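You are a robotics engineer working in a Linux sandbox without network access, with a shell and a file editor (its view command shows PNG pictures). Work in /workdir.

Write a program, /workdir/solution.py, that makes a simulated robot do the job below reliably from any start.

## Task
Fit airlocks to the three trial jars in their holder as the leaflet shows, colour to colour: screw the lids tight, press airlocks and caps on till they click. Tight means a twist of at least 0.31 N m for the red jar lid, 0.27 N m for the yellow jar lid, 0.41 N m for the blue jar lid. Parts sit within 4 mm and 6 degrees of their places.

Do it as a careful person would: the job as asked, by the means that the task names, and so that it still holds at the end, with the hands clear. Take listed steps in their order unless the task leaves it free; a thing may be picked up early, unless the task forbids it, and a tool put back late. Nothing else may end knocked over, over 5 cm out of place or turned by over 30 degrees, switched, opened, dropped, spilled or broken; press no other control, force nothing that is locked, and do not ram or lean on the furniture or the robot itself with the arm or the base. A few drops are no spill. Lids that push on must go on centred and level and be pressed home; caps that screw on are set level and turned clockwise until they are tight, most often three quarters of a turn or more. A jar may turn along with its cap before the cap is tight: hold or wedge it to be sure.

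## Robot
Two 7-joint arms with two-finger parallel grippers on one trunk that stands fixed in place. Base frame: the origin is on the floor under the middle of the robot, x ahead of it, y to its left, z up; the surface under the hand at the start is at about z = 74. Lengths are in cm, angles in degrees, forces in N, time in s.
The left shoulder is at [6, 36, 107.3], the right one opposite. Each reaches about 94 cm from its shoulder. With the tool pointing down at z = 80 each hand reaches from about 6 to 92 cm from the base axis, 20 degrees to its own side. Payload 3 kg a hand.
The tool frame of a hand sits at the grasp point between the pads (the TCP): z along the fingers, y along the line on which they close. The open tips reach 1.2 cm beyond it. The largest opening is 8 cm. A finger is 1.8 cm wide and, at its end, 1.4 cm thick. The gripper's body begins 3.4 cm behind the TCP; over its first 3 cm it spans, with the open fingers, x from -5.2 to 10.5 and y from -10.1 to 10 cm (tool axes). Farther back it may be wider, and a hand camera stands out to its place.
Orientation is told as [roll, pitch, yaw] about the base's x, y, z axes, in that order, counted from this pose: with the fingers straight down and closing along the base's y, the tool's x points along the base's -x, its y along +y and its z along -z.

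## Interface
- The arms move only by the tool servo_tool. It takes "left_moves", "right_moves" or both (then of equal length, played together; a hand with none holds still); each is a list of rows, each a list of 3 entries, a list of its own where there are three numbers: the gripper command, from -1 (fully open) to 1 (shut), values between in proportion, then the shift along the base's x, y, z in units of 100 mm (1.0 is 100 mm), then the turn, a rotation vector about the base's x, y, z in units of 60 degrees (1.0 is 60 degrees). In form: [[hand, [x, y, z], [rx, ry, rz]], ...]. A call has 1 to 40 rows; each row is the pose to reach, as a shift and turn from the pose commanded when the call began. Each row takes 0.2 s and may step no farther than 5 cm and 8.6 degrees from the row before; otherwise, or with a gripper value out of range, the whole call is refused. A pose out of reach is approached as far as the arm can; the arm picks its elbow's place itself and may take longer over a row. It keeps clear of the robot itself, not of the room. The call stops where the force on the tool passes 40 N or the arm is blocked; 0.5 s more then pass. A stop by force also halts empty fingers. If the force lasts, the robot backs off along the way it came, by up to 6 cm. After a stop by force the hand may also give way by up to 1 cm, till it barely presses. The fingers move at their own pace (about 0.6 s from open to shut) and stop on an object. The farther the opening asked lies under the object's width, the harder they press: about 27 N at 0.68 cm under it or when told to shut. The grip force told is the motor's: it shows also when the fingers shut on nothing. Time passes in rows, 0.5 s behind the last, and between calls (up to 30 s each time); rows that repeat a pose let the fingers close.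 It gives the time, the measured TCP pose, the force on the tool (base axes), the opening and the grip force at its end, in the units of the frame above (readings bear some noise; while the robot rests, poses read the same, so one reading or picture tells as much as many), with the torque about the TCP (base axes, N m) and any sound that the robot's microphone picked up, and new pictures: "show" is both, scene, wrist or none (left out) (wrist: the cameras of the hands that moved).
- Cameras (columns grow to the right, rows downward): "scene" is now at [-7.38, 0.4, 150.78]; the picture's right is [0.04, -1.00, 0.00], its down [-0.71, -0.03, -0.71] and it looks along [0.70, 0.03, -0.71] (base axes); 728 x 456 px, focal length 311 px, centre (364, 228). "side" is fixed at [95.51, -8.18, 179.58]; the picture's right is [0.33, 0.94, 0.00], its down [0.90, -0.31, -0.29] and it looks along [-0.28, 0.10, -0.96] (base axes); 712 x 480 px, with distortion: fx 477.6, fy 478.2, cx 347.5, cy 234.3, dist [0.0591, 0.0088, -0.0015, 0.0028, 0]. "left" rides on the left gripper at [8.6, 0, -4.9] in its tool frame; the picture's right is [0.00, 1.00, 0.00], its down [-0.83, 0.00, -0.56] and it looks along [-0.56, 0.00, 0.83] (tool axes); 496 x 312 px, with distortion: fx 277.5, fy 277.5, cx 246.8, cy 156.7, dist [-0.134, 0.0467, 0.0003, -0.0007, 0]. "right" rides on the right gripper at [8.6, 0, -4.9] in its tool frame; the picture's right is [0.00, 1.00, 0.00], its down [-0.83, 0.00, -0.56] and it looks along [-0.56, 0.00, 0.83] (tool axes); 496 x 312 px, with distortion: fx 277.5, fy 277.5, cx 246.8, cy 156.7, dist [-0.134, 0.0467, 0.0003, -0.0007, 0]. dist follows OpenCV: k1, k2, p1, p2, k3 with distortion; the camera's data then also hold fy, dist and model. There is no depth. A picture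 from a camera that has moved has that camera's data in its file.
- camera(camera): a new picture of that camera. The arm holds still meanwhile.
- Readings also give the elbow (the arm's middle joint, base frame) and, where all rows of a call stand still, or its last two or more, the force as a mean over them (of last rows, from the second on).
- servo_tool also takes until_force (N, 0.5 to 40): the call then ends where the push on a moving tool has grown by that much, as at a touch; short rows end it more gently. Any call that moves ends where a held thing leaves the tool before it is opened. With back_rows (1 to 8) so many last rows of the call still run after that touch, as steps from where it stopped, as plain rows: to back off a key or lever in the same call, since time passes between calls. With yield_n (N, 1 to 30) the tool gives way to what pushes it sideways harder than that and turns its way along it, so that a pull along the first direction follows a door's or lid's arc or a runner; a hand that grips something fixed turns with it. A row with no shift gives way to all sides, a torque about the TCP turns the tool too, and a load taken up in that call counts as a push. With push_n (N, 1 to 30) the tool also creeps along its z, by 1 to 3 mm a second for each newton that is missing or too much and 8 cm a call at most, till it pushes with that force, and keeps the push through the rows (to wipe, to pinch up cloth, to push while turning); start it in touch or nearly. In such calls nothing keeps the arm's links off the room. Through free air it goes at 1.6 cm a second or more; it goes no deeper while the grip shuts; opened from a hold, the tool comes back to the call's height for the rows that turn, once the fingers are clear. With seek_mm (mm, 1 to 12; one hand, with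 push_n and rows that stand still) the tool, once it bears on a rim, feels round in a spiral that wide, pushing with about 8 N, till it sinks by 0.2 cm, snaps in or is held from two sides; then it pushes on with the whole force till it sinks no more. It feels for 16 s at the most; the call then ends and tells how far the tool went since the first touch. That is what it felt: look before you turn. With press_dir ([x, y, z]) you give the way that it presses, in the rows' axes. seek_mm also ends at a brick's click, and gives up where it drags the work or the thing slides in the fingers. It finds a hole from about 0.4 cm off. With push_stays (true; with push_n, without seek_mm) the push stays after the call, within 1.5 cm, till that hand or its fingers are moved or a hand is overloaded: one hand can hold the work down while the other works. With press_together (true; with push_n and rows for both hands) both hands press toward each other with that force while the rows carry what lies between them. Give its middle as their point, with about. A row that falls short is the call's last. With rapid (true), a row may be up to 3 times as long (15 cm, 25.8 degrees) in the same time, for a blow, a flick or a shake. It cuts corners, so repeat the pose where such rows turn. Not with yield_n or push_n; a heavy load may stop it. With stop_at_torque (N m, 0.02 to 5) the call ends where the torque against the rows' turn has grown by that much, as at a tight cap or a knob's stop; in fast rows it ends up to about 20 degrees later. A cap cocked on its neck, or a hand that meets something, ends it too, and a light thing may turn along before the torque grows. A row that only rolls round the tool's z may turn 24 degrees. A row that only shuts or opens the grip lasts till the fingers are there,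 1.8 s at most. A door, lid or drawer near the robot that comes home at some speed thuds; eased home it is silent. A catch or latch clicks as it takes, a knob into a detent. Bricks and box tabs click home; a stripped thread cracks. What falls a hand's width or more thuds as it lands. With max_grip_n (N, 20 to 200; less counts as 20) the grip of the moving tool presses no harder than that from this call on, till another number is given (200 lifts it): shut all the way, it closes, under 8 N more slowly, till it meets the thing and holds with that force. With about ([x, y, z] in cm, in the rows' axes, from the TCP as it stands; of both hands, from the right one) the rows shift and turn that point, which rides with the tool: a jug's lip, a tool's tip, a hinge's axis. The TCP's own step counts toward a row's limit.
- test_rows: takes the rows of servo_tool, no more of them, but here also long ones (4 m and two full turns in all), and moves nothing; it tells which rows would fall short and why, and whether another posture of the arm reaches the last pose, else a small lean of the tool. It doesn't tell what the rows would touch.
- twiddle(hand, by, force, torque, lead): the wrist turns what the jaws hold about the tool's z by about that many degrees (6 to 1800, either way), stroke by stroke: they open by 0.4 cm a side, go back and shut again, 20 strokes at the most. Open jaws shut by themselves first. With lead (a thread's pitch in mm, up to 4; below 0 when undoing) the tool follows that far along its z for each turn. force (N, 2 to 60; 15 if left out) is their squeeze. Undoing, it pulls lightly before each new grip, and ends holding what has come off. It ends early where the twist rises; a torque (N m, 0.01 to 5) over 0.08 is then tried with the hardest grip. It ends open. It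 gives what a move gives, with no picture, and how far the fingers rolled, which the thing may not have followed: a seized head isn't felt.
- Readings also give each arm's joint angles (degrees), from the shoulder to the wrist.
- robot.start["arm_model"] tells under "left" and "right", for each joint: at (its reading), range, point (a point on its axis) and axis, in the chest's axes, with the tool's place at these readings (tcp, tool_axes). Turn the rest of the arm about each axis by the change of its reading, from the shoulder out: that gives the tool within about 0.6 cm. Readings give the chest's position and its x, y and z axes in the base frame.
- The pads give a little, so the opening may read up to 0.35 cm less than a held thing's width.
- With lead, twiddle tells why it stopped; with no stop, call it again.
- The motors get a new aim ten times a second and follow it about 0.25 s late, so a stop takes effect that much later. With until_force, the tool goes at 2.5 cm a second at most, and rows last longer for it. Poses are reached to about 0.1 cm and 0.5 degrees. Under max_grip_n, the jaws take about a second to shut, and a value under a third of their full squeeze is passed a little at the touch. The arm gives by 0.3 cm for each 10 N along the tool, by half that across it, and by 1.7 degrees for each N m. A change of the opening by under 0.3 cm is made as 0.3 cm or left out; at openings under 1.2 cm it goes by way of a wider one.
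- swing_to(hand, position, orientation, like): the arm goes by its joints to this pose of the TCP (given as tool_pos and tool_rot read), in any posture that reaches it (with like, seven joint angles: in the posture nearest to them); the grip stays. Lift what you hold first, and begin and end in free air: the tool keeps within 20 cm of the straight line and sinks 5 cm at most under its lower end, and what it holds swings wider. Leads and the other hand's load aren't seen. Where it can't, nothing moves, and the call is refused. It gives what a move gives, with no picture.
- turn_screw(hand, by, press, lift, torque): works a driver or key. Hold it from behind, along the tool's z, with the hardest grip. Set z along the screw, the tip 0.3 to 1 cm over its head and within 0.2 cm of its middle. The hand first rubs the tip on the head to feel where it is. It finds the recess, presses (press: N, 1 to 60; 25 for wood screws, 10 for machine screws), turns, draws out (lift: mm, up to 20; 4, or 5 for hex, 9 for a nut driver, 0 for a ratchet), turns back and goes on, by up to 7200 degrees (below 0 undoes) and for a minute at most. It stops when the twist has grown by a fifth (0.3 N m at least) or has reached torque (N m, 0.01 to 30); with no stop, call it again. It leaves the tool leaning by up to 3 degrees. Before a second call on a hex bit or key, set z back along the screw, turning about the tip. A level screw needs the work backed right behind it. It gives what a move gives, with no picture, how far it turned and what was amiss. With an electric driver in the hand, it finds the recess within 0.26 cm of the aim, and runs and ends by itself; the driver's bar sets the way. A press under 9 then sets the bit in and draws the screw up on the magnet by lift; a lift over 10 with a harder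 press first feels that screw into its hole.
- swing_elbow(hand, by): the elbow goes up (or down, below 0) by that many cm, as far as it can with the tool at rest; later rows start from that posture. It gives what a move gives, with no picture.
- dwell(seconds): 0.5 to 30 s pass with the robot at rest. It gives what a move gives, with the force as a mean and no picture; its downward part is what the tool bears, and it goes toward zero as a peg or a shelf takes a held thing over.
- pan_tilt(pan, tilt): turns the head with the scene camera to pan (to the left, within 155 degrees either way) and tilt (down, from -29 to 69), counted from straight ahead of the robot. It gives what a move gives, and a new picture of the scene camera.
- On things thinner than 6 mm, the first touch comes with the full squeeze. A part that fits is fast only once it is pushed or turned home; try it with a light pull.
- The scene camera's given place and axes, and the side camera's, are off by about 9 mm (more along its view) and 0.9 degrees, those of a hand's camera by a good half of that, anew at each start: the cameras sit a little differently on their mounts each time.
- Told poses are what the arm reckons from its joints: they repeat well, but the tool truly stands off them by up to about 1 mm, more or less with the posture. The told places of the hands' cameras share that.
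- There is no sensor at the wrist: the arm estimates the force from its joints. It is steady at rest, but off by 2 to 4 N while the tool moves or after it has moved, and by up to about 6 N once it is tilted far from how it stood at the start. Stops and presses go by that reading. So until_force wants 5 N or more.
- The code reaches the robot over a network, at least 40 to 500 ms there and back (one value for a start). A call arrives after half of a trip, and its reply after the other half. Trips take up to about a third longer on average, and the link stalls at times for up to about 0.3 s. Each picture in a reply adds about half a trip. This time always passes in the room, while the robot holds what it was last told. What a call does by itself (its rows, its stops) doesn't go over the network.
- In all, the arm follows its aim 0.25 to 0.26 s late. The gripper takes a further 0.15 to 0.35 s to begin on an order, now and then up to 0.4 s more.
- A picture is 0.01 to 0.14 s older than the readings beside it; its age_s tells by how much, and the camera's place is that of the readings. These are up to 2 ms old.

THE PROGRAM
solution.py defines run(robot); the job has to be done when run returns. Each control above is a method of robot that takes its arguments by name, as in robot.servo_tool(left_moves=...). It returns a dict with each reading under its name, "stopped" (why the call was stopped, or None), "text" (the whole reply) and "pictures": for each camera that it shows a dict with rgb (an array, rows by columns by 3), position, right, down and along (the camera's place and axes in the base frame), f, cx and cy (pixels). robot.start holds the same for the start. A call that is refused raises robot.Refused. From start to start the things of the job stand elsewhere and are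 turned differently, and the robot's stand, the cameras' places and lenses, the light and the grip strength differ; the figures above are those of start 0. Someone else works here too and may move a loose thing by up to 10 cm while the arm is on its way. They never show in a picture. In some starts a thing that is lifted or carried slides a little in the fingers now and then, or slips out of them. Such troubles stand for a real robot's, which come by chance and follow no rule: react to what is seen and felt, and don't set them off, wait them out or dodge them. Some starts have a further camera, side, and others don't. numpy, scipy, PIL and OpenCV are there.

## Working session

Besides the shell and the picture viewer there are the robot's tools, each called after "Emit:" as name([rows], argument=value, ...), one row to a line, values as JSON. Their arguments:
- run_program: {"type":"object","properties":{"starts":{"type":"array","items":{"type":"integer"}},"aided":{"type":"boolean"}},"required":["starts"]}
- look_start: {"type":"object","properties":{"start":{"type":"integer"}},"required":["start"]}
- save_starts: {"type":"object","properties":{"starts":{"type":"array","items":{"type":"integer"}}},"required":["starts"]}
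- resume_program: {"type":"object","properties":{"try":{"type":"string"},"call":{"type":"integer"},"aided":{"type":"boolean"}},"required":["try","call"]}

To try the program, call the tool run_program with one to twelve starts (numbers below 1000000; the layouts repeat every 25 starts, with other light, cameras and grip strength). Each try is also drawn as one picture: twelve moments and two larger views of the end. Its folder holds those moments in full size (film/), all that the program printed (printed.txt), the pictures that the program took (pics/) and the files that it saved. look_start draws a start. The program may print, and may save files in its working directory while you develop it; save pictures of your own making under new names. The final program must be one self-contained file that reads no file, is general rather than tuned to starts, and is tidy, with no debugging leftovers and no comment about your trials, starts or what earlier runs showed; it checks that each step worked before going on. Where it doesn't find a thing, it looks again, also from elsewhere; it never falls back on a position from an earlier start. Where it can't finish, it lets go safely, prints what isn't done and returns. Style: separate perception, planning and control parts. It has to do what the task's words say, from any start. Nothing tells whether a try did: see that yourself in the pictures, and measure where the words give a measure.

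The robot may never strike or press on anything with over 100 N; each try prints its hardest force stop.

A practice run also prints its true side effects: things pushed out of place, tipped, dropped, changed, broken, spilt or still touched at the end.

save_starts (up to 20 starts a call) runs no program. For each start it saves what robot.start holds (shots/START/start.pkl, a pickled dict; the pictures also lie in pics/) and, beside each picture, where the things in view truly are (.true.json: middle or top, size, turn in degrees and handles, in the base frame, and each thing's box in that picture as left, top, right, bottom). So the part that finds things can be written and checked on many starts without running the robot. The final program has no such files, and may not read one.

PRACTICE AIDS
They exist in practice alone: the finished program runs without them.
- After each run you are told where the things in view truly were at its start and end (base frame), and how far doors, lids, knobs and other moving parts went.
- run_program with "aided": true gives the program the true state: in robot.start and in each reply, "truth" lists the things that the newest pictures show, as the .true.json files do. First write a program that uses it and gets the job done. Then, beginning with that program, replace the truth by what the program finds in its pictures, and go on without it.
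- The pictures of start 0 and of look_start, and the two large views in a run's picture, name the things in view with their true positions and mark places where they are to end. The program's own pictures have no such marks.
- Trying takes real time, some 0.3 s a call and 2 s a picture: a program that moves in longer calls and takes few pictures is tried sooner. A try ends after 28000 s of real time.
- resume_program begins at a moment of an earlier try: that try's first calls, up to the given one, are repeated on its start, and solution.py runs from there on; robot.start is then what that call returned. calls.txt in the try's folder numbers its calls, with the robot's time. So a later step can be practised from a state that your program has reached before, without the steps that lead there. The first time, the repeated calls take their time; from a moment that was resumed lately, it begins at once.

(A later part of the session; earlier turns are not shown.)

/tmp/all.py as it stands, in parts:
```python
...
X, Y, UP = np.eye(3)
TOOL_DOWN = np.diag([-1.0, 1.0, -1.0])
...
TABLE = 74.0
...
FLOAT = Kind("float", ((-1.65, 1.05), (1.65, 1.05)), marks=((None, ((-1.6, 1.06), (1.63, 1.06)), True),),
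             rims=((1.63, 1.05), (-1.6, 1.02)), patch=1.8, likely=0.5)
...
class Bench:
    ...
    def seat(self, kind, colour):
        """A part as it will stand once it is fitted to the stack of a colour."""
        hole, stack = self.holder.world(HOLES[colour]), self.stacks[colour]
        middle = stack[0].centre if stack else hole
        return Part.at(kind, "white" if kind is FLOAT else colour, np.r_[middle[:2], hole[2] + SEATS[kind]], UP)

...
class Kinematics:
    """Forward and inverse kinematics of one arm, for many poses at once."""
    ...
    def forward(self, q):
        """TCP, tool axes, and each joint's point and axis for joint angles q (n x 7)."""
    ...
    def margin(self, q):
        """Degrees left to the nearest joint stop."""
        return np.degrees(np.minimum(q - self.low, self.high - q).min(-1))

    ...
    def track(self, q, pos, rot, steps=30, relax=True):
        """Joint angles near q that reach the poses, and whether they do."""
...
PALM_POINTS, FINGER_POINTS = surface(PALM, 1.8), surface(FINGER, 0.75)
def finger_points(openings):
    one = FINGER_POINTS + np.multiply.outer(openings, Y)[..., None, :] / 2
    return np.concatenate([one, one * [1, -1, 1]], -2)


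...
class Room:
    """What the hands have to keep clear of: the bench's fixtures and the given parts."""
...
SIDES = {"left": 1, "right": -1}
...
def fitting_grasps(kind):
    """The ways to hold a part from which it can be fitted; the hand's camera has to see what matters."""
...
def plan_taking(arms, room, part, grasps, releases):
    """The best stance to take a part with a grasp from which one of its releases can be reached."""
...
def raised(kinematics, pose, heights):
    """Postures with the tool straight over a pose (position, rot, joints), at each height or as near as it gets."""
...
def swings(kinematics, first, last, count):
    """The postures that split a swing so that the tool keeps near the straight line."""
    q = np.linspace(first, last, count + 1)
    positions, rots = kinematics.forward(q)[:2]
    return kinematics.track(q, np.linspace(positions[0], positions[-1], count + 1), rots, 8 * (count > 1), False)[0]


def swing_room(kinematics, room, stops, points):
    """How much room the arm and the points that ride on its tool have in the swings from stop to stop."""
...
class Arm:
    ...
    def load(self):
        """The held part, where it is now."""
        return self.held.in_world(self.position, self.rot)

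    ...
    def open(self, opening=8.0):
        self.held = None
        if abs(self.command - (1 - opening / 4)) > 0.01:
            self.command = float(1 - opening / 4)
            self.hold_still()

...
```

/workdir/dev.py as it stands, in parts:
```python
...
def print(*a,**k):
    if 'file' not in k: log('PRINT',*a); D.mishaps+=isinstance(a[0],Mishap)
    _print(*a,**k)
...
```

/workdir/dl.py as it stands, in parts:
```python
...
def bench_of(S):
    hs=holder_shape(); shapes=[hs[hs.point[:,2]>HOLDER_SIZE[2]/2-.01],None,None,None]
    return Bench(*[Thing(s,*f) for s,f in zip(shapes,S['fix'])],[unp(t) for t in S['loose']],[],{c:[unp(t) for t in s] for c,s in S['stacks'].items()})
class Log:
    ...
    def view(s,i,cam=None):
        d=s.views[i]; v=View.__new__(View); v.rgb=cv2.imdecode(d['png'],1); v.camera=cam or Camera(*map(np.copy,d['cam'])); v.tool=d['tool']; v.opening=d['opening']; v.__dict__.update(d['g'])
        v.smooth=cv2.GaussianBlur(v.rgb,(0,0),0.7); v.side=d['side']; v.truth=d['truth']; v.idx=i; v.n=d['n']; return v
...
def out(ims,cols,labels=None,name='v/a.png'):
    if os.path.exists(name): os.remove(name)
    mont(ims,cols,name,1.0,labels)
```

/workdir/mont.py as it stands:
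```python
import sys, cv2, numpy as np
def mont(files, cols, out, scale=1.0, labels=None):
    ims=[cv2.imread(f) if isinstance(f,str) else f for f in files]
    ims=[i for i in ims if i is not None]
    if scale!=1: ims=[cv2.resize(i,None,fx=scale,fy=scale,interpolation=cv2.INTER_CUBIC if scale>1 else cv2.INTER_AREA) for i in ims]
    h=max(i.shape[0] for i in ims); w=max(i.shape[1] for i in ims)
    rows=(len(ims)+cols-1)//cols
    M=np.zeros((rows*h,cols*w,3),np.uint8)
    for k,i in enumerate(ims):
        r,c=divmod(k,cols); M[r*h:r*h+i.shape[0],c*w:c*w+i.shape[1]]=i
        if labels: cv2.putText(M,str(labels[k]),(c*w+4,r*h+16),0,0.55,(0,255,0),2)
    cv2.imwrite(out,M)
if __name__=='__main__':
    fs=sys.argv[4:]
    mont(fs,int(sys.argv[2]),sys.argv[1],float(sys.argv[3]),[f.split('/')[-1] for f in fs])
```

```bash
cd /workdir && export OMP_NUM_THREADS=1 OPENBLAS_NUM_THREADS=1 && cat > t43.py <<'E'
from dl import *
import pickle
start=pickle.load(open('shots/0/start.pkl','rb'))
L=Log('026_start220'); S=[S for S in L.states if S['n']==330][0]; B=bench_of(S); R=S['reading']
K={s:Kinematics(start,s) for s in SIDES}
print(R['right_tool_pos'],R['right_tool_rot'],R['right_joint angles'])
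part=min((p for p in B.loose if p.kind is FLOAT),key=lambda p:np.linalg.norm(p.centre-[79,-28.6,75]))
room=Room(B,[p for p in B.parts if p is not part])
st=plan_taking(K,room,part,fitting_grasps(FLOAT),partial(at_seat,B.seat(FLOAT,'blue')))
print(st.position,st.back,np.degrees(st.joints),st.cost)
room=Room(B,B.parts); k=K['right']; q=np.radians(R['right_joint angles']); pos=np.array(R['right_tool_pos']); rot=Rot.from_euler('xyz',R['right_tool_rot'],degrees=True).as_matrix()@TOOL_DOWN
pts=np.vstack([PALM_POINTS,finger_points(st.opening)]); H=np.arange(TABLE+8,TABLE+45,4)
for a,b in zip(raised(k,(pos,rot,q),H),raised(k,(st.position+st.back,st.rot,st.joints),H)):
    print(k.forward(a)[0][0],k.forward(b)[0][0],[round(swing_room(k,room,swings(k,a,b,n),pts),1) for n in (1,2,4)],np.degrees(a).round(),np.degrees(b).round())
print(np.degrees(k.low),np.degrees(k.high))
L=Log('026_start200'); B=bench_of([S for S in L.states if S['n']==293][0])
ims=[L.view(i).rgb[:,:,::-1] for i in (54,55,56,57,58,59)]; out(ims,3)
E
python3 t43.py; grep -n "" runs/026_start200/calls.txt | sed -n 298,304p | cut -c1-250
```

```text
[59.11, 0.74, 96.34] [-76.4, -89.3, 69.2] [87.7, 32.7, -42.9, 122.2, -110.7, 56.2, -200.6]
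[ 80.8  -28.66  75.75] [ 0.01 -0.59  4.46] [ 7.87 61.73 -5.24 68.94 15.88 49.93 -5.69] 1.7573435567258504
[59.11  0.74 96.34] [ 80.81 -29.25  82.  ] [np.float64(-1.5), np.float64(-1.5), np.float64(-1.5)] [  88.   33.  -43.  122. -111.   56. -201.] [ 8. 55. -6. 72. 15. 54. -5.]
[59.11  0.74 96.34] [ 80.81 -29.25  86.  ] [np.float64(-1.5), np.float64(-1.3), np.float64(-1.4)] [  88.   33.  -43.  122. -111.   56. -201.] [ 8. 51. -6. 73. 15. 57. -5.]
[59.11  0.74 96.34] [ 80.81 -29.25  90.  ] [np.float64(-1.5), np.float64(-1.5), np.float64(-1.2)] [  88.   33.  -43.  122. -111.   56. -201.] [ 8. 47. -7. 73. 14. 60. -4.]
[59.11  0.74 96.34] [ 80.81 -29.25  94.  ] [np.float64(-1.5), np.float64(-1.3), np.float64(-1.3)] [  88.   33.  -43.  122. -111.   56. -201.] [ 8. 45. -7. 71. 14. 64. -4.]
[59.11  0.74 98.  ] [ 80.81 -29.25  98.  ] [np.float64(-1.4), np.float64(-1.3), np.float64(-1.4)] [  88.   30.  -44.  123. -111.   56. -202.] [ 8. 43. -8. 69. 14. 69. -3.]
[59.11  0.74 98.  ] [ 80.81 -29.25 102.  ] [np.float64(-1.5), np.float64(-1.3), np.float64(-1.6)] [  88.   30.  -44.  123. -111.   56. -202.] [ 8. 41. -8. 65. 13. 74. -2.]
[59.11  0.74 98.  ] [ 80.81 -29.25 106.  ] [np.float64(-1.3), np.float64(-0.7), np.float64(-1.1)] [  88.   30.  -44.  123. -111.   56. -202.] [ 8. 41. -8. 60. 13. 79. -1.]
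[59.11  0.74 98.  ] [ 80.81 -29.25 110.  ] [np.float64(-1.0), np.float64(-0.5), np.float64(-1.1)] [  88.   30.  -44.  123. -111.   56. -202.] [ 7. 42. -8. 53. 13. 86. -0.]
[59.11  0.74 98.  ] [ 80.81 -29.25 114.  ] [np.float64(-0.8), np.float64(-0.3), np.float64(-0.9)] [  88.   30.  -44.  123. -111.   56. -202.] [ 6. 46. -8. 39. 13. 95.  1.]
[59.11  0.74 98.  ] [ 80.81 -29.25 114.  ] [np.float64(-0.8), np.float64(-0.3), np.float64(-0.9)] [  88.   30.  -44.  123. -111.   56. -202.] [ 6. 46. -8. 39. 13. 95.  1.]
[-164.  -99. -164.    6. -164.  -33. -209.] [164.  99. 164. 174. 164. 179. 119.]
298:298 543.2 s servo_tool
299:299 544.0 s servo_tool
300:300 545.5 s servo_tool
301:301 546.6 s servo_tool
302:302 547.5 s servo_tool
303:303 548.7 s servo_tool
304:304 549.9 s servo_tool
```

View /workdir/v/a.png

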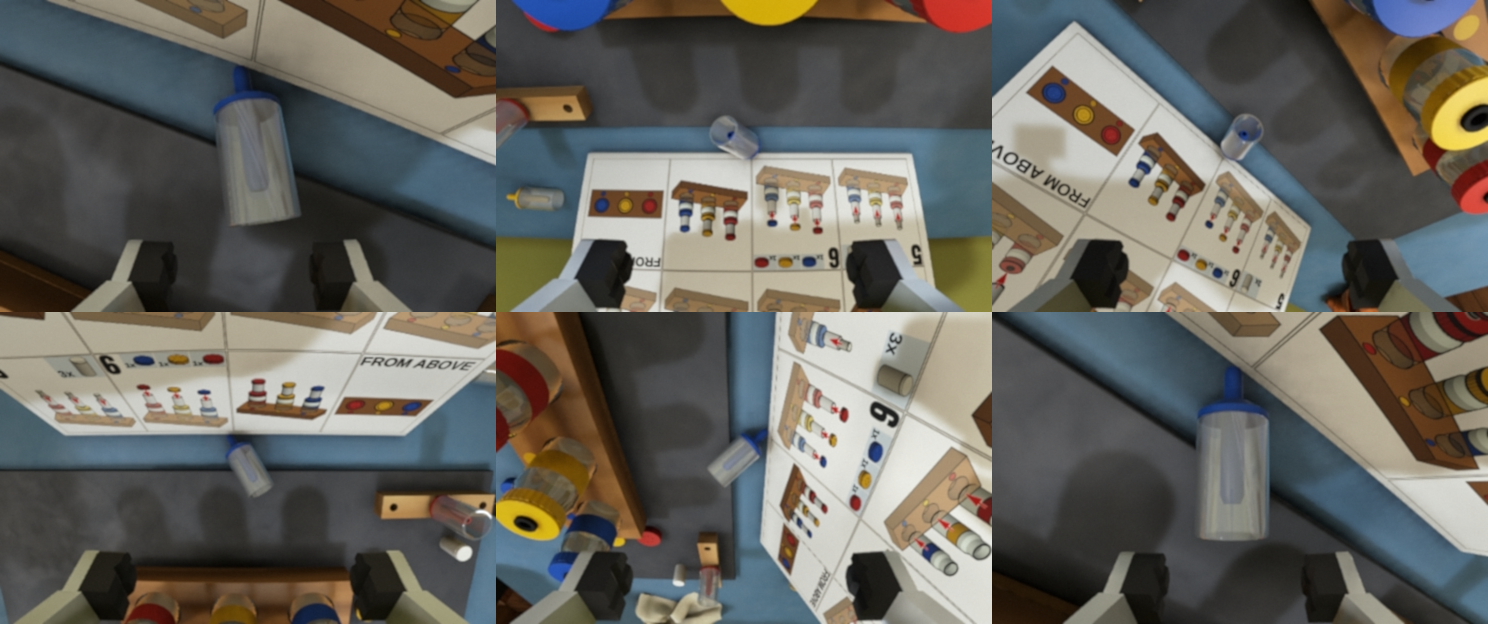

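```bash
cd /workdir && export OMP_NUM_THREADS=1 OPENBLAS_NUM_THREADS=1 && cat > t44.py <<'E'
from dl import *
import pickle
start=pickle.load(open('shots/0/start.pkl','rb'))
k=Kinematics(start,'right'); q=np.radians([87.7, 32.7, -42.9, 122.2, -110.7, 56.2, -200.6]); pos=np.array([59.11, 0.74, 96.34]); rot=Rot.from_euler('xyz',[-76.4, -89.3, 69.2],degrees=True).as_matrix()@TOOL_DOWN
H=np.arange(TABLE+8,TABLE+45,4); above=pos+np.outer(np.maximum(H-pos[2],0),UP)
for relax in (False,True):
    Q,r=k.track(np.tile(q,(len(H),1)),above,rot,15,relax)
    for a,b in zip(Q[3:],r[3:]): print(relax,np.degrees(a).round(),b,k.forward(a)[0][0],k.margin(a).round(1))
E
python3 t44.py; grep -h "REFUSED" runs/026_*/dev.txt | cut -c1-260 | head -20; grep -h "posture differs" runs/02[356]_*/dev.txt | wc -l
```

```text
False [  88.   33.  -43.  122. -111.   56. -201.] True [59.11  0.74 96.34] 8.5
False [  88.   30.  -44.  123. -111.   56. -202.] True [59.11  0.74 98.  ] 6.7
False [  90.   25.  -46.  124. -112.   56. -207.] True [ 59.11   0.74 102.  ] 2.0
False [  95.   20.  -52.  124. -111.   55. -208.] False [ 59.11   0.74 106.  ] 1.1
False [ 101.   16.  -58.  124. -111.   54. -208.] False [ 59.11   0.74 109.99] 1.1
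False [ 104.   10.  -60.  123. -111.   56. -208.] False [ 59.11   0.74 113.99] 1.1
False [ 102.    3.  -57.  122. -112.   58. -208.] False [ 59.12   0.74 117.98] 1.1
True [  97.   39.  -54.  122. -106.   49. -198.] True [59.11  0.74 96.34] 10.9
True [  99.   37.  -56.  122. -107.   49. -200.] True [59.11  0.74 98.  ] 9.3
True [ 102.   33.  -60.  123. -107.   48. -204.] True [ 59.11   0.74 102.  ] 4.9
True [ 106.   27.  -64.  124. -108.   48. -208.] False [ 59.11   0.74 106.  ] 1.1
True [ 109.   20.  -67.  124. -108.   50. -208.] False [ 59.11   0.74 110.  ] 1.1
True [ 105.   10.  -62.  123. -111.   55. -208.] False [ 59.11   0.74 113.99] 1.1
True [  95.    3.  -50.  122. -112.   58. -208.] False [ 59.12   0.74 117.98] 1.1
[330 596s w1061] REFUSED swing_to was refused: it found no way there; nothing moved {'position': array([ 59.,   1., 102.]), 'like': array([ 101.,   27.,  -63.,  124., -116.,   36., -204.])} right [60.2, 16.6, -28.5, 113.4, -49.3, 56.8, -58.5] [36.02, 56.0, 108
[362 654s w1199] REFUSED swing_to was refused: it found no way there; nothing moved {'position': array([ 48.,  25., 106.]), 'like': array([ 65.,  29., -18.,  86.,  41.,  57., 106.])} right [-6.5, 53.4, 22.8, 56.7, -23.1, 33.4, -174.2] [35.99, 56.01, 107.99] [9
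[362 654s w1200] REFUSED swing_to was refused: it found no way there; nothing moved {'position': array([ 75.,   7., 103.]), 'like': array([ 29.,  41.,   3.,  71.,   9.,  45., -34.])} right [-6.5, 53.4, 22.8, 56.7, -23.1, 33.4, -174.2] [35.99, 56.01, 107.99] [9
[364 659s w1209] REFUSED swing_to was refused: it found no way there; nothing moved {'position': array([ 48.,  25., 106.]), 'like': array([ 65.,  29., -18.,  86.,  41.,  57., 106.])} right [28.6, 41.4, 3.3, 70.9, 8.3, 45.4, -34.0] [35.96, 56.01, 107.99] [75.32
[307 546s w1048] REFUSED swing_to was refused: it found no way there; nothing moved {'position': array([ 56., -18.,  98.]), 'like': array([-22.,  -1.,  45., 139., -58.,  32., -47.])} right [-67.2, -27.4, 64.2, 145.5, -119.1, -27.8, -50.0] [36.01, 56.0, 108.01]
[307 546s w1048] REFUSED swing_to was refused: it found no way there; nothing moved {'position': array([ 56., -20., 103.]), 'like': array([-45., -14.,  55., 142., -89.,   2., -48.])} right [-67.2, -27.4, 64.2, 145.5, -119.1, -27.8, -50.0] [36.01, 56.0, 108.01]
[347 630s w1221] REFUSED swing_to was refused: it found no way there; nothing moved {'position': array([ 48.,  20., 106.]), 'like': array([51., 23., -4., 93., 34., 60., 91.])} right [-19.5, 54.2, 39.5, 60.7, -37.1, 38.3, -178.9] [35.98, 56.01, 108.03] [92.92, 
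[347 630s w1222] REFUSED swing_to was refused: it found no way there; nothing moved {'position': array([ 74.,   4., 102.]), 'like': array([ 16.,  39.,  18.,  77.,  -2.,  49., -44.])} right [-19.5, 54.2, 39.5, 60.7, -37.1, 38.3, -178.9] [35.98, 56.01, 108.03] [
[368 669s w1286] REFUSED swing_to was refused: it found no way there; nothing moved {'position': array([ 65.,   1., 106.]), 'like': array([  99.,   39.,  -72.,  112., -112.,   20., -203.])} right [34.7, 17.1, 24.1, 83.0, -15.5, 76.1, -122.6] [35.97, 56.01, 108
[369 671s w1292] REFUSED swing_to was refused: it found no way there; nothing moved {'position': array([ 65.,   1., 106.]), 'like': array([  99.,   39.,  -72.,  112., -112.,   20., -203.])} right [65.3, 27.8, -21.9, 97.2, -64.7, 48.8, -162.2] [35.98, 56.0, 108
[389 706s w1356] REFUSED swing_to was refused: it found no way there; nothing moved {'position': array([ 66.,  -9., 106.]), 'like': array([  -1.,   48.,    9.,   71.,   67.,  115., -122.])} right [5.7, 61.7, 3.2, 35.6, 4.9, 81.5, 9.5] [35.96, 56.02, 108.03] [8
[293 505s w971] REFUSED swing_to was refused: it found no way there; nothing moved {'position': array([ 60.,  -8., 118.]), 'like': array([   1.,   26.,    7.,   85.,   66.,  112., -118.])} right [18.9, 9.2, -6.5, 91.6, 11.1, 77.9, 99.6] [36.01, 55.99, 108.0] [
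[320 555s w1071] REFUSED swing_to was refused: it found no way there; nothing moved {'position': array([59.,  1., 98.]), 'like': array([  90.,   32.,  -46.,  122., -110.,   55., -202.])} right [60.6, 21.9, -27.6, 109.8, -48.3, 65.8, -55.4] [36.0, 55.98, 108.0]
[311 548s w1081] REFUSED swing_to was refused: it found no way there; nothing moved {'position': array([ 65.,   1., 102.]), 'like': array([  33.,   24.,    0.,   95.,   -7.,   53., -143.])} right [32.6, 62.4, -22.4, 37.4, 29.1, 79.6, 107.7] [36.02, 55.96, 107.
[311 548s w1082] REFUSED swing_to was refused: it found no way there; nothing moved {'position': array([ 75.,  -2., 100.]), 'like': array([ 33.,  43., -11.,  66.,  11.,  66., -18.])} right [32.6, 62.4, -22.4, 37.4, 29.1, 79.6, 107.7] [36.02, 55.96, 107.97] [78
[236 508s w924] REFUSED swing_to was refused: it found no way there; nothing moved {'position': array([55., -4., 94.]), 'like': array([  69.,   27.,  -17.,  126., -120.,   68.,  -20.])} left [-12.6, -36.2, -19.2, 149.9, -12.4, 65.1, -23.0] [36.01, 56.01, 107.9
[237 511s w928] REFUSED swing_to was refused: it found no way there; nothing moved {'position': array([55., -4., 94.]), 'like': array([  69.,   27.,  -17.,  126., -120.,   68.,  -20.])} left [25.0, -4.6, -14.9, 138.0, -66.2, 66.4, -21.5] [54.6, 41.52, 102.91] 
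[285 599s w1103] REFUSED swing_to was refused: it found no way there; nothing moved {'position': array([ 65., -14.,  98.]), 'like': array([  -2.,   44.,    5.,   84.,   61.,  103., -133.])} right [12.5, 54.8, -0.2, 45.6, 5.0, 91.3, 59.9] [36.07, 55.97, 108.0] 
1
```

```bash
cd /workdir; ls; wc -l src/*.py; cat build.sh
```

```text
__pycache__
axes.pkl
build.sh
cal0.py
cal_s0.pkl
cam0.py
dev.py
devlib.py
dl.py
ex1.py
held_airlocks.pkl
kin.py
kt.py
lg.sh
lib0.py
mock.py
mont.py
pics
prof.py
runs
shots
solution.py
src
src_018
src_019
src_021
src_023
src_025
src_026
start0
sub.py
t1.py
t10.py
t11.py
t12.py
t13.py
t14.py
t15.py
t16.py
t17.py
t18.py
t19.py
t2.py
t20.py
t21.py
t22.py
t23.py
t24.py
t25.py
t26.py
t27.py
t28.py
t29.py
t3.py
t30.py
t31.py
t32.py
t33.py
t34.py
t35.py
t36.py
t37.py
t38.py
t39.py
t4.py
t40.py
t41.py
t42.py
t43.py
t44.py
t5.py
t6.py
t7.py
t8.py
t9.py
taps.py
tr.py
v
run017: seek_mm did NOT find grommet from 0.36/0.5/0.75 offset (16 s each) -> use vision + own tapping. Disturbance: yellow cap was moved 7.5cm while hand approached it.
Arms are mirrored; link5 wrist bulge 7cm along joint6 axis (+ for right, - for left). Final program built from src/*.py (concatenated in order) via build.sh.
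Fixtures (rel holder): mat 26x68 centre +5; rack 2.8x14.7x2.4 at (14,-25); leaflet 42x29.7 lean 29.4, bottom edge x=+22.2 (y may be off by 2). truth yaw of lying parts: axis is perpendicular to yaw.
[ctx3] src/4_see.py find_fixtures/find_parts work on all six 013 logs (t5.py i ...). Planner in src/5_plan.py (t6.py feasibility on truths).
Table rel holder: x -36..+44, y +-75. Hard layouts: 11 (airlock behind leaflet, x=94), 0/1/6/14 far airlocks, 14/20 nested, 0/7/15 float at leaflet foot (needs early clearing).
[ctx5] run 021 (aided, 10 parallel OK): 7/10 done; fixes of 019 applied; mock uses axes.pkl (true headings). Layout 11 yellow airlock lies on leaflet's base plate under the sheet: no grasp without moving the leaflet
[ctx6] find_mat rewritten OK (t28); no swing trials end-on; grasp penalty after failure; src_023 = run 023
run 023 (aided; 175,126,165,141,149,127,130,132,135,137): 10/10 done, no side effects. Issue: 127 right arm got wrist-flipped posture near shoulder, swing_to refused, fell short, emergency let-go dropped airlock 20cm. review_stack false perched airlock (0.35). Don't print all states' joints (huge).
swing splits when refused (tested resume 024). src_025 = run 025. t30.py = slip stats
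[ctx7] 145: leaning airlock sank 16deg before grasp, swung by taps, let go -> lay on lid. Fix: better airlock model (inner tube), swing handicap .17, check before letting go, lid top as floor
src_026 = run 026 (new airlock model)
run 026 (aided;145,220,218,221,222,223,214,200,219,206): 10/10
    93 src/0_base.py
   234 src/1_kit.py
   112 src/2_view.py
   161 src/3_fit.py
   357 src/4_see.py
   173 src/5_room.py
   279 src/6_plan.py
   154 src/7_control.py
   115 src/8_cell.py
   424 src/9_job.py
  2102 total
#!/bin/bash
# build.sh [dev [extra.py]]
cd /workdir; cat src/*.py > solution.py
[ "$1" = dev ] && cat dev.py >> solution.py
[ -n "$2" ] && cat $2 >> solution.py
python3 -m py_compile solution.py && wc -l solution.py
```

```bash
cd /workdir; cat src/9_job.py
```

```text
# ======================================================================== control: handling the parts

ENTERED = {JAR: 0.7, LID: 0.85, AIRLOCK: 0.8, FLOAT: 0.5, CAP: 0.6}  # a part this near its seat has passed the rim
TAPS = np.vstack([np.zeros(3), circles([(0, 0.24)], 6)[[0, 3, 1, 4, 2, 5]]])
STROKE = 290  # of the wrist; two of them take a lid down its thread


def look_at_loose(bench, part, view, trust=0.0):
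    """Updates a loose part from a close view; tells whether it lies about as it was thought to."""
    view = unconfused(bench, part, view)
    if view.shows(part.hull()).mean() < 0.35:
        return True
    seen = see_resting(part, view)
    shift = np.linalg.norm(seen.centre - part.centre)
    if seen.rating < (SURE + 0.1 * (shift > 2.5) if shift > 1.5 else part.kind.likely * (1 - trust * (shift < 0.4))):
        bench.loose.remove(part)
        bench.ghosts.append(part)
        raise Lost(f"the {part} isn't where it was", part.centre)
    seen = closed_end_up(seen, view)
    same = shift < 0.7 and angle_between(seen.axis, part.axis) < 12
    part.centre, part.rot, part.upright = seen.centre, shortest_turn(part.axis, seen.axis) @ part.rot, seen.upright
    return same


def look_closer(cell, part):
    """Makes sure of a float, and looks along it till it is clear which end is which."""
    for view in cell.look_round(part.centre, bearing(part.axis) + np.array([0, 180]), 15, 14):
        look_at_loose(cell.bench, part, view)
        if part.upright > 0.4:
            return


def squared(held):
    """A part as the jaws leave it: if they close on its sides, it lies midway and flat between them."""
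    if abs(held.axis[1]) > 0.6:
        return held
    spin = shortest_turn(held.axis, unit(held.axis * [1, 0, 1]))
    return replace(held, centre=spin @ held.centre * [1, 0, 1], rot=spin @ held.rot)


def take(cell, part, stance):
    """Grips a part and gives the arm; None where a closer look calls for another plan."""
    cell.arms[stance.side].open(stance.opening)
    arm = cell.stand_by(stance)
    position, rot = part.local(stance.position), part.rot.T @ stance.rot
    if not look_at_loose(cell.bench, part, arm.look(), trust=0.2):
        return None
    stance = replace(stance, position=part.world(position), rot=part.rot @ rot)
    arm.move(stance.position + 0.6 * stance.back, stance.rot)
    cell.bench.loose.remove(part)
    try:
        if arm.feel(stance.position, 10) > 0.45:
            raise Mishap(f"the hand met something on its way to the {part}")
        arm.shut(stance.grasp.width)
    except Mishap as mishap:
        let_go(arm, stance)
        raise Lost(str(mishap), part.centre) from None
    arm.held, arm.source = squared(part.in_tool(arm.position, arm.rot)), stance
    return arm


def look_at_held(arm):
    view = arm.look()
    arm.held = see_held(arm.held, view)
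    if arm.held.upright < 0.3:  # the hand's shadow makes this view the less telling one
        arm.held = closed_end_up(arm.held, view.from_tool())
    return view


def let_go(arm, stance):
    arm.open(stance.opening)
    arm.move(arm.position + stance.back)


def put_aside(cell, arm):
    """Sets the held part down on a free spot, else where it came from."""
    if arm.position[2] < TABLE + 22:
        arm.move(arm.position + 3 * UP)
    look_at_held(arm)
    places = set_down(cell.bench, arm.held, arm.grasp)
    stance = best_stance({arm.side: arm.kinematics}, cell.room(), places) or arm.source
    cell.travel(arm, stance.position + 2.5 * UP, stance.rot, stance.joints)
    arm.feel(stance.position - 0.9 * UP, 6, 0.4)
    part = arm.load
    let_go(arm, stance)
    cell.bench.loose.append(cell.bench.settled(part))


def look_at_stack(cell, colour, view):
    if not follow_base(cell.bench, colour, view):
        raise Mishap(f"the {colour} stack isn't as it was left")


def wound_back(arm, stance):
    """The same stance with the wrist turned back as far as it goes, ready to screw a lid on."""
    joints = np.r_[stance.joints[:6], arm.kinematics.wound]
    spin = arm.kinematics.forward(joints)[1][0] @ stance.rot.T
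    spin = shortest_turn(spin @ UP, UP) @ spin
    middle = stance.position + stance.rot @ arm.held.centre
    return replace(stance, position=middle + spin @ (stance.position - middle), rot=spin @ stance.rot, joints=joints)


def line_up(cell, arm, colour):
    """Brings the held part over its seat, by pictures that show both.

    Gives the stance that seats it, and how far over that stance it would meet a rim.
    """
    kind, stance = arm.held.kind, None
    for _ in range(5):
        if not stance:
            places = at_seat(cell.bench.seat(kind, colour), arm.grasp)
            stance = best_stance({arm.side: arm.kinematics}, cell.room(), places)
            if not stance:
                raise Mishap(f"the {arm.held} can't be fitted as it is held")
            stance = wound_back(arm, stance) if kind is LID else stance
            cell.stand_by(stance)
            rise = (stance.position + stance.rot @ arm.held.centre - cell.bench.seat(kind, colour).centre)[2]
        look_at_stack(cell, colour, look_at_held(arm).without([arm.load.hull(0.1)]))
        tilt = angle_between(arm.load.axis, UP)
        rot = shortest_turn(arm.load.axis, UP) @ arm.rot
        position = cell.bench.seat(kind, colour).centre + rise * UP - rot @ arm.held.centre
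        if tilt > 7 or np.linalg.norm(position - stance.position) > 1.0:
            stance = None
            continue
        settled = tilt < 2.5 and np.linalg.norm((position - arm.position)[:2]) < 0.3
        stance = replace(stance, position=position, rot=rot)
        if settled:
            return stance, TOUCH[kind] - rise
        arm.move(position + stance.back - UP, rot)
    raise Mishap(f"the {arm.held} can't be lined up with its seat")


def lower_in(cell, arm, colour):
    """Lowers the held part into its seat, tapping round about where it meets a rim. Gives the stance."""
    kind = arm.held.kind
    if np.linalg.norm(arm.load.centre - cell.bench.seat(kind, colour).centre) < ENTERED[kind]:
        return arm.source
    arm.move(arm.position + 3 * UP)
    for spread in (1, 1.9):
        stance, touch = line_up(cell, arm, colour)
        for tap in TAPS[int(spread > 1):] * spread:
            arm.move(stance.position + tap + (touch + 0.45) * UP, stance.rot)
            arm.feel(stance.position + tap - (kind is not FLOAT) * 0.3 * UP, 7, 0.3)
            if arm.position[2] - stance.position[2] < ENTERED[kind]:
                return stance
            arm.move(np.r_[arm.position[:2], stance.position[2] + touch + 0.45])
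        arm.move(stance.position + stance.back)
    raise Mishap(f"the {arm.held} doesn't go into its seat")


def screw_down(arm, seat):
    """Turns the held lid down its thread in two strokes, with a new grip wherever the old one won't do."""
    centred = replace(arm.held, centre=0.45 * UP)
    for _ in range(2):
        back = np.degrees(abs(arm.joints[6] - arm.kinematics.wound))
        if back > 18 or np.linalg.norm(arm.held.centre[:2]) > 0.35:
            arm.open(7.4)
            arm.roll(-back)
            arm.move(seat.centre + 0.8 * UP)
            arm.shut(2 * LID.widest)
            arm.held = centred
        arm.roll(STROKE, push_n=9)


def press_home(cell, arm, part):
    """Presses on a part's top with the fingertips till it clicks, or bears the full push at its place."""
    tips = replace(across(part.kind, part.kind.half + 1.2, 0), width=2.0)
    stance = best_stance({arm.side: arm.kinematics}, cell.room(), at_seat(part, tips))
    if not stance:
        raise Mishap(f"the {part} can't be pressed home")
    arm.open(tips.width)
    cell.travel(arm, stance.position + 2.5 * UP, stance.rot, stance.joints)
    for force, step in ((8, 0.3), (22, 0.08), (30, 0.08)):
        if not cell.link.clicked:
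            short = arm.feel(stance.position - 2 * UP, force, step)
    arm.move(stance.position + 3 * UP)
    if not cell.link.clicked and abs(short - 2) > 0.2:
        raise Lost(f"the {part} doesn't click", part.centre)


def check_fitted(cell, arm, colour):
    """Looks whether a stack's top part sits as it should; from above, where a first picture leaves a doubt."""
    part = cell.bench.stacks[colour][-1]
    for view in chain([arm.look()], cell.look_round(part.centre, (0, 120, 240), -10, 17)):
        if see_fitted(part, [view]).seen:
            return look_at_stack(cell, colour, view)
    cell.bench.stacks[colour].pop()
    raise Lost(f"the {part} isn't seen in its place", part.centre)


def fit_held(cell, arm, colour):
    """Fits the held part to a stack."""
    kind, cell.link.clicked = arm.held.kind, False
    stance = lower_in(cell, arm, colour)
    seat = cell.bench.seat(kind, colour)
    if kind in (AIRLOCK, CAP) and not cell.link.clicked:
        arm.feel(arm.position - 1.6 * UP, 22, 0.08)
        if not cell.link.clicked and not see_fitted(seat, [arm.look()]).seen:
            raise Mishap(f"the {seat} sits askew")
    try:
        if kind is LID:
            screw_down(arm, seat)
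    finally:
        let_go(arm, stance)
    if kind in (AIRLOCK, CAP) and not cell.link.clicked:
        press_home(cell, arm, seat)
    cell.bench.stacks[colour].append(seat)
    check_fitted(cell, arm, colour)


def twist_tight(upper, lower, lid, ahead):
    """Turns a lid in small steps against the hand that holds its jar, till both feel enough twist."""
    def turned(degrees):
        return turn(UP, degrees) @ ahead @ tool_axes(180, 18)

    def twist():
        return (upper.read("moment")[2] - lower.read("moment")[2]) / 2

    position, need = lid.centre + 0.5 * UP, TIGHT[lid.colour]
    for _ in range(16):
        upper.move(position + 1.5 * UP, turned(20))
        if upper.feel(position, 10) > 0.4:
            raise Mishap(f"the hand met something on its way to the {lid}")
        upper.shut(2 * LID.widest)
        idle, felt = twist(), [0.0] * 6
        for degrees in range(15, -26, -5):
            upper.move(position, turned(degrees))
            felt.append(twist() - idle)
            if np.mean(felt[-2:]) > need + 0.15 or np.mean(felt[-6:]) > need + 0.05:
                return
        upper.open(7.4)
    raise Mishap(f"the {lid} doesn't get tight")


def tighten(cell, colour):
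    """Tightens a lid with the hand on its side of the robot while the other one holds the jar."""
    lid, ahead = cell.bench.stacks[colour][-1], cell.bench.holder.rot
    upper, lower = sorted(cell.arms.values(), key=lambda arm: -SIDES[arm.side] * lid.centre[1])
    if lower.position[2] > lid.centre[2] + 3:
        cell.park(lower)
    for arm in (upper, lower):
        arm.open(7.4)
    cell.travel(upper, lid.centre + 6.5 * UP, turn(UP, 20) @ ahead @ tool_axes(180, 18))
    look_at_stack(cell, colour, upper.look())
    before, grip = (lid.centre + ahead @ offset for offset in ([-10, 0, 0.5], [-0.7, 0, -2.5]))
    cell.travel(lower, before, ahead @ tool_axes(0, 90) @ HALF_ROLL)
    lower.move(grip - 4.5 * ahead[:, 0])
    try:
        if lower.feel(grip, 10) > 0.4:
            raise Mishap(f"the hand met something on its way to the {colour} jar")
        lower.shut(2 * JAR.widest)
        twist_tight(upper, lower, lid, ahead)
    finally:
        for arm in (upper, lower):
            arm.open(7.4)
        upper.move(upper.position + 6 * UP)
        lower.move(before)
    look_at_stack(cell, colour, upper.look())


# ======================================================================== the job

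STEPS = (JAR, LID, "tighten", AIRLOCK, FLOAT, CAP)
PATIENCE = 5  # mishaps that one step of one stack may have


class Job:
    """Takes the three stacks through the leaflet's steps, all of them through one step before the next."""

    def __init__(self, robot):
        self.cell = Cell(robot)
        self.tight = set()  # lids
        self.mishaps = Counter()
        self.surveys = 0
        self.in_reach = set()  # parts that the stacks won't wall in

    @property
    def bench(self):
        return self.cell.bench

    def step_of(self, colour):
        stack = self.bench.stacks[colour] if self.bench else []
        return len(stack) + any(part in self.tight for part in stack)

    def open_steps(self):
        """The next step of each stack that is neither finished nor given up."""
        steps = {colour: self.step_of(colour) for colour in COLOURS}
        return {colour: step for colour, step in steps.items()
                if step < len(STEPS) and self.mishaps[colour, step] < PATIENCE}

    def missing(self):
        """The (kind, colour)s that are neither fitted nor known to lie somewhere."""
        kit = Counter((kind, "white" if kind is FLOAT else colour) for kind in SEATS for colour in COLOURS)
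        return list((kit - Counter((part.kind, part.colour) for part in self.bench.parts)).elements())

    def find(self, views, area):
        """Looks for the missing parts in some pictures; tells whether none is missing any more."""
        for part in find_parts(self.bench, views, self.missing(), area):
            if part.kind is FLOAT and (abs(part.axis[2]) < 0.8 or part.rating < 0.7):
                with suppress(Lost):
                    look_closer(self.cell, part)
        return not self.missing()

    def survey(self):
        """Looks at the whole bench, each time from somewhat other places, and farther afield for what is missing."""
        self.surveys += 1
        views = self.cell.survey(aside=(0, 14, -14)[(self.surveys - 1) % 3])
        area = self.bench.holder.world(grid(np.arange(-34, 38, 0.6), np.arange(-66, 66, 0.6), [0]))[:, :2]
        if not self.find(views, area):
            for spot in self.bench.holder.world(grid((-18, 16), (40, 12, -12, -40), [-2])):
                views += self.cell.look_round(spot, (0, 120, 240))
            self.find(views, area)

    def search_near(self, point):
        """Looks for the missing parts round a point, and then everywhere."""
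        views, steps = list(self.cell.look_round(np.r_[point[:2], TABLE + 4], distance=30)), np.arange(-16, 16, 0.6)
        for colour in COLOURS:
            if np.linalg.norm((self.bench.seat(JAR, colour).centre - point)[:2]) < 6:
                review_stack(self.bench, colour, views)
        if len(views) < 2 or not self.find(views, point[:2] + grid(steps, steps)):
            self.survey()

    def plan_move(self, parts):
        """The first of the parts that can be taken and put aside, and the stance for it."""
        for part in parts:
            stance = plan_taking(self.cell.models, self.cell.room(part), part, moving_grasps(part.kind),
                                 partial(set_down, self.bench, part))
            if stance:
                return part, stance, None
        return None

    def plan(self, kind, colours):
        """What to take next, the stance for it, and the stack that it goes to (None: it is put aside)."""
        cell, bench = self.cell, self.bench
        later = [part for part in bench.loose if STEPS.index(part.kind) > STEPS.index(kind) and part not in self.in_reach]
        self.in_reach.update(part for part in later if not walled_in(cell.models, bench, part))
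        early = self.plan_move(part for part in later if part not in self.in_reach)
        if early:
            return early
        parts = [part for part in bench.loose if part.kind is kind and part.colour in (*colours, "white")]
        parts.sort(key=lambda part: (part.centre[2] < TABLE + 8, abs(part.axis[2]) > 0.95, -round(part.centre[2])))
        for part in parts:
            colour = part.colour if kind is not FLOAT else min(
                colours, key=lambda colour: np.linalg.norm(bench.seat(kind, colour).centre - part.centre))
            stance = plan_taking(cell.models, cell.room(part), part, fitting_grasps(kind),
                                 partial(at_seat, bench.seat(kind, colour)))
            if stance:
                return part, stance, colour
        neighbours = [other for other in bench.loose if other not in parts
                      and any(np.linalg.norm(other.centre - part.centre) < 11 for part in parts)]
        return self.plan_move(parts + neighbours)

    def carry(self, kind, colours):
        """Moves one part, to its stack or aside."""
        plan = self.plan(kind, colours)
        if not plan:
            raise Mishap(f"no {kind.name} for the {' or '.join(colours)} stack is found and in reach")
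        part, stance, colour = plan
        self.working_on = [colour] if colour else colours
        arm = take(self.cell, part, stance)
        if arm and colour:
            stance.grasp.cost += 0.4  # so that another one is tried if this one fails
            fit_held(self.cell, arm, colour)
            stance.grasp.cost -= 0.4
            return
        if arm:
            put_aside(self.cell, arm)
        self.count_mishap(0.2)

    def count_mishap(self, weight=1.0):
        for colour in self.working_on:
            self.mishaps[colour, self.step_of(colour)] += weight

    def free_hands(self):
        """Puts down what the hands hold, and opens them."""
        for arm in self.cell.arms.values():
            with suppress(Mishap):
                if arm.held:
                    put_aside(self.cell, arm)
            with suppress(Mishap):
                if arm.held:
                    arm.feel(np.r_[arm.position[:2], TABLE], 10)
                arm.open()

    def work(self):
        search = self.survey
        while steps := self.open_steps():
            first = min(steps.values())
            colours = self.working_on = [colour for colour, step in steps.items() if step == first]
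            try:
                if search:
                    search()
                    search = None
                elif STEPS[first] == "tighten":
                    self.working_on = colours[:1]
                    tighten(self.cell, colours[0])
                    self.tight.add(self.bench.stacks[colours[0]][-1])
                else:
                    self.carry(STEPS[first], colours)
            except Mishap as mishap:
                print(mishap)
                lost = isinstance(mishap, Lost)
                self.count_mishap(0.5 if lost else 1.0)
                self.free_hands()
                search = partial(self.search_near, mishap.place) if lost else self.survey

    def finish(self):
        self.free_hands()
        for arm in self.cell.arms.values():
            with suppress(Mishap):
                self.cell.park(arm)
        for colour in COLOURS:
            left = [getattr(step, "name", "lid's tightening") for step in STEPS[self.step_of(colour):]]
            print(f"{colour} stack:", f"not done: {', '.join(left)}" if left else "done")


def run(robot):
    job = Job(robot)
    try:
        job.work()
    finally:
        job.finish()
```

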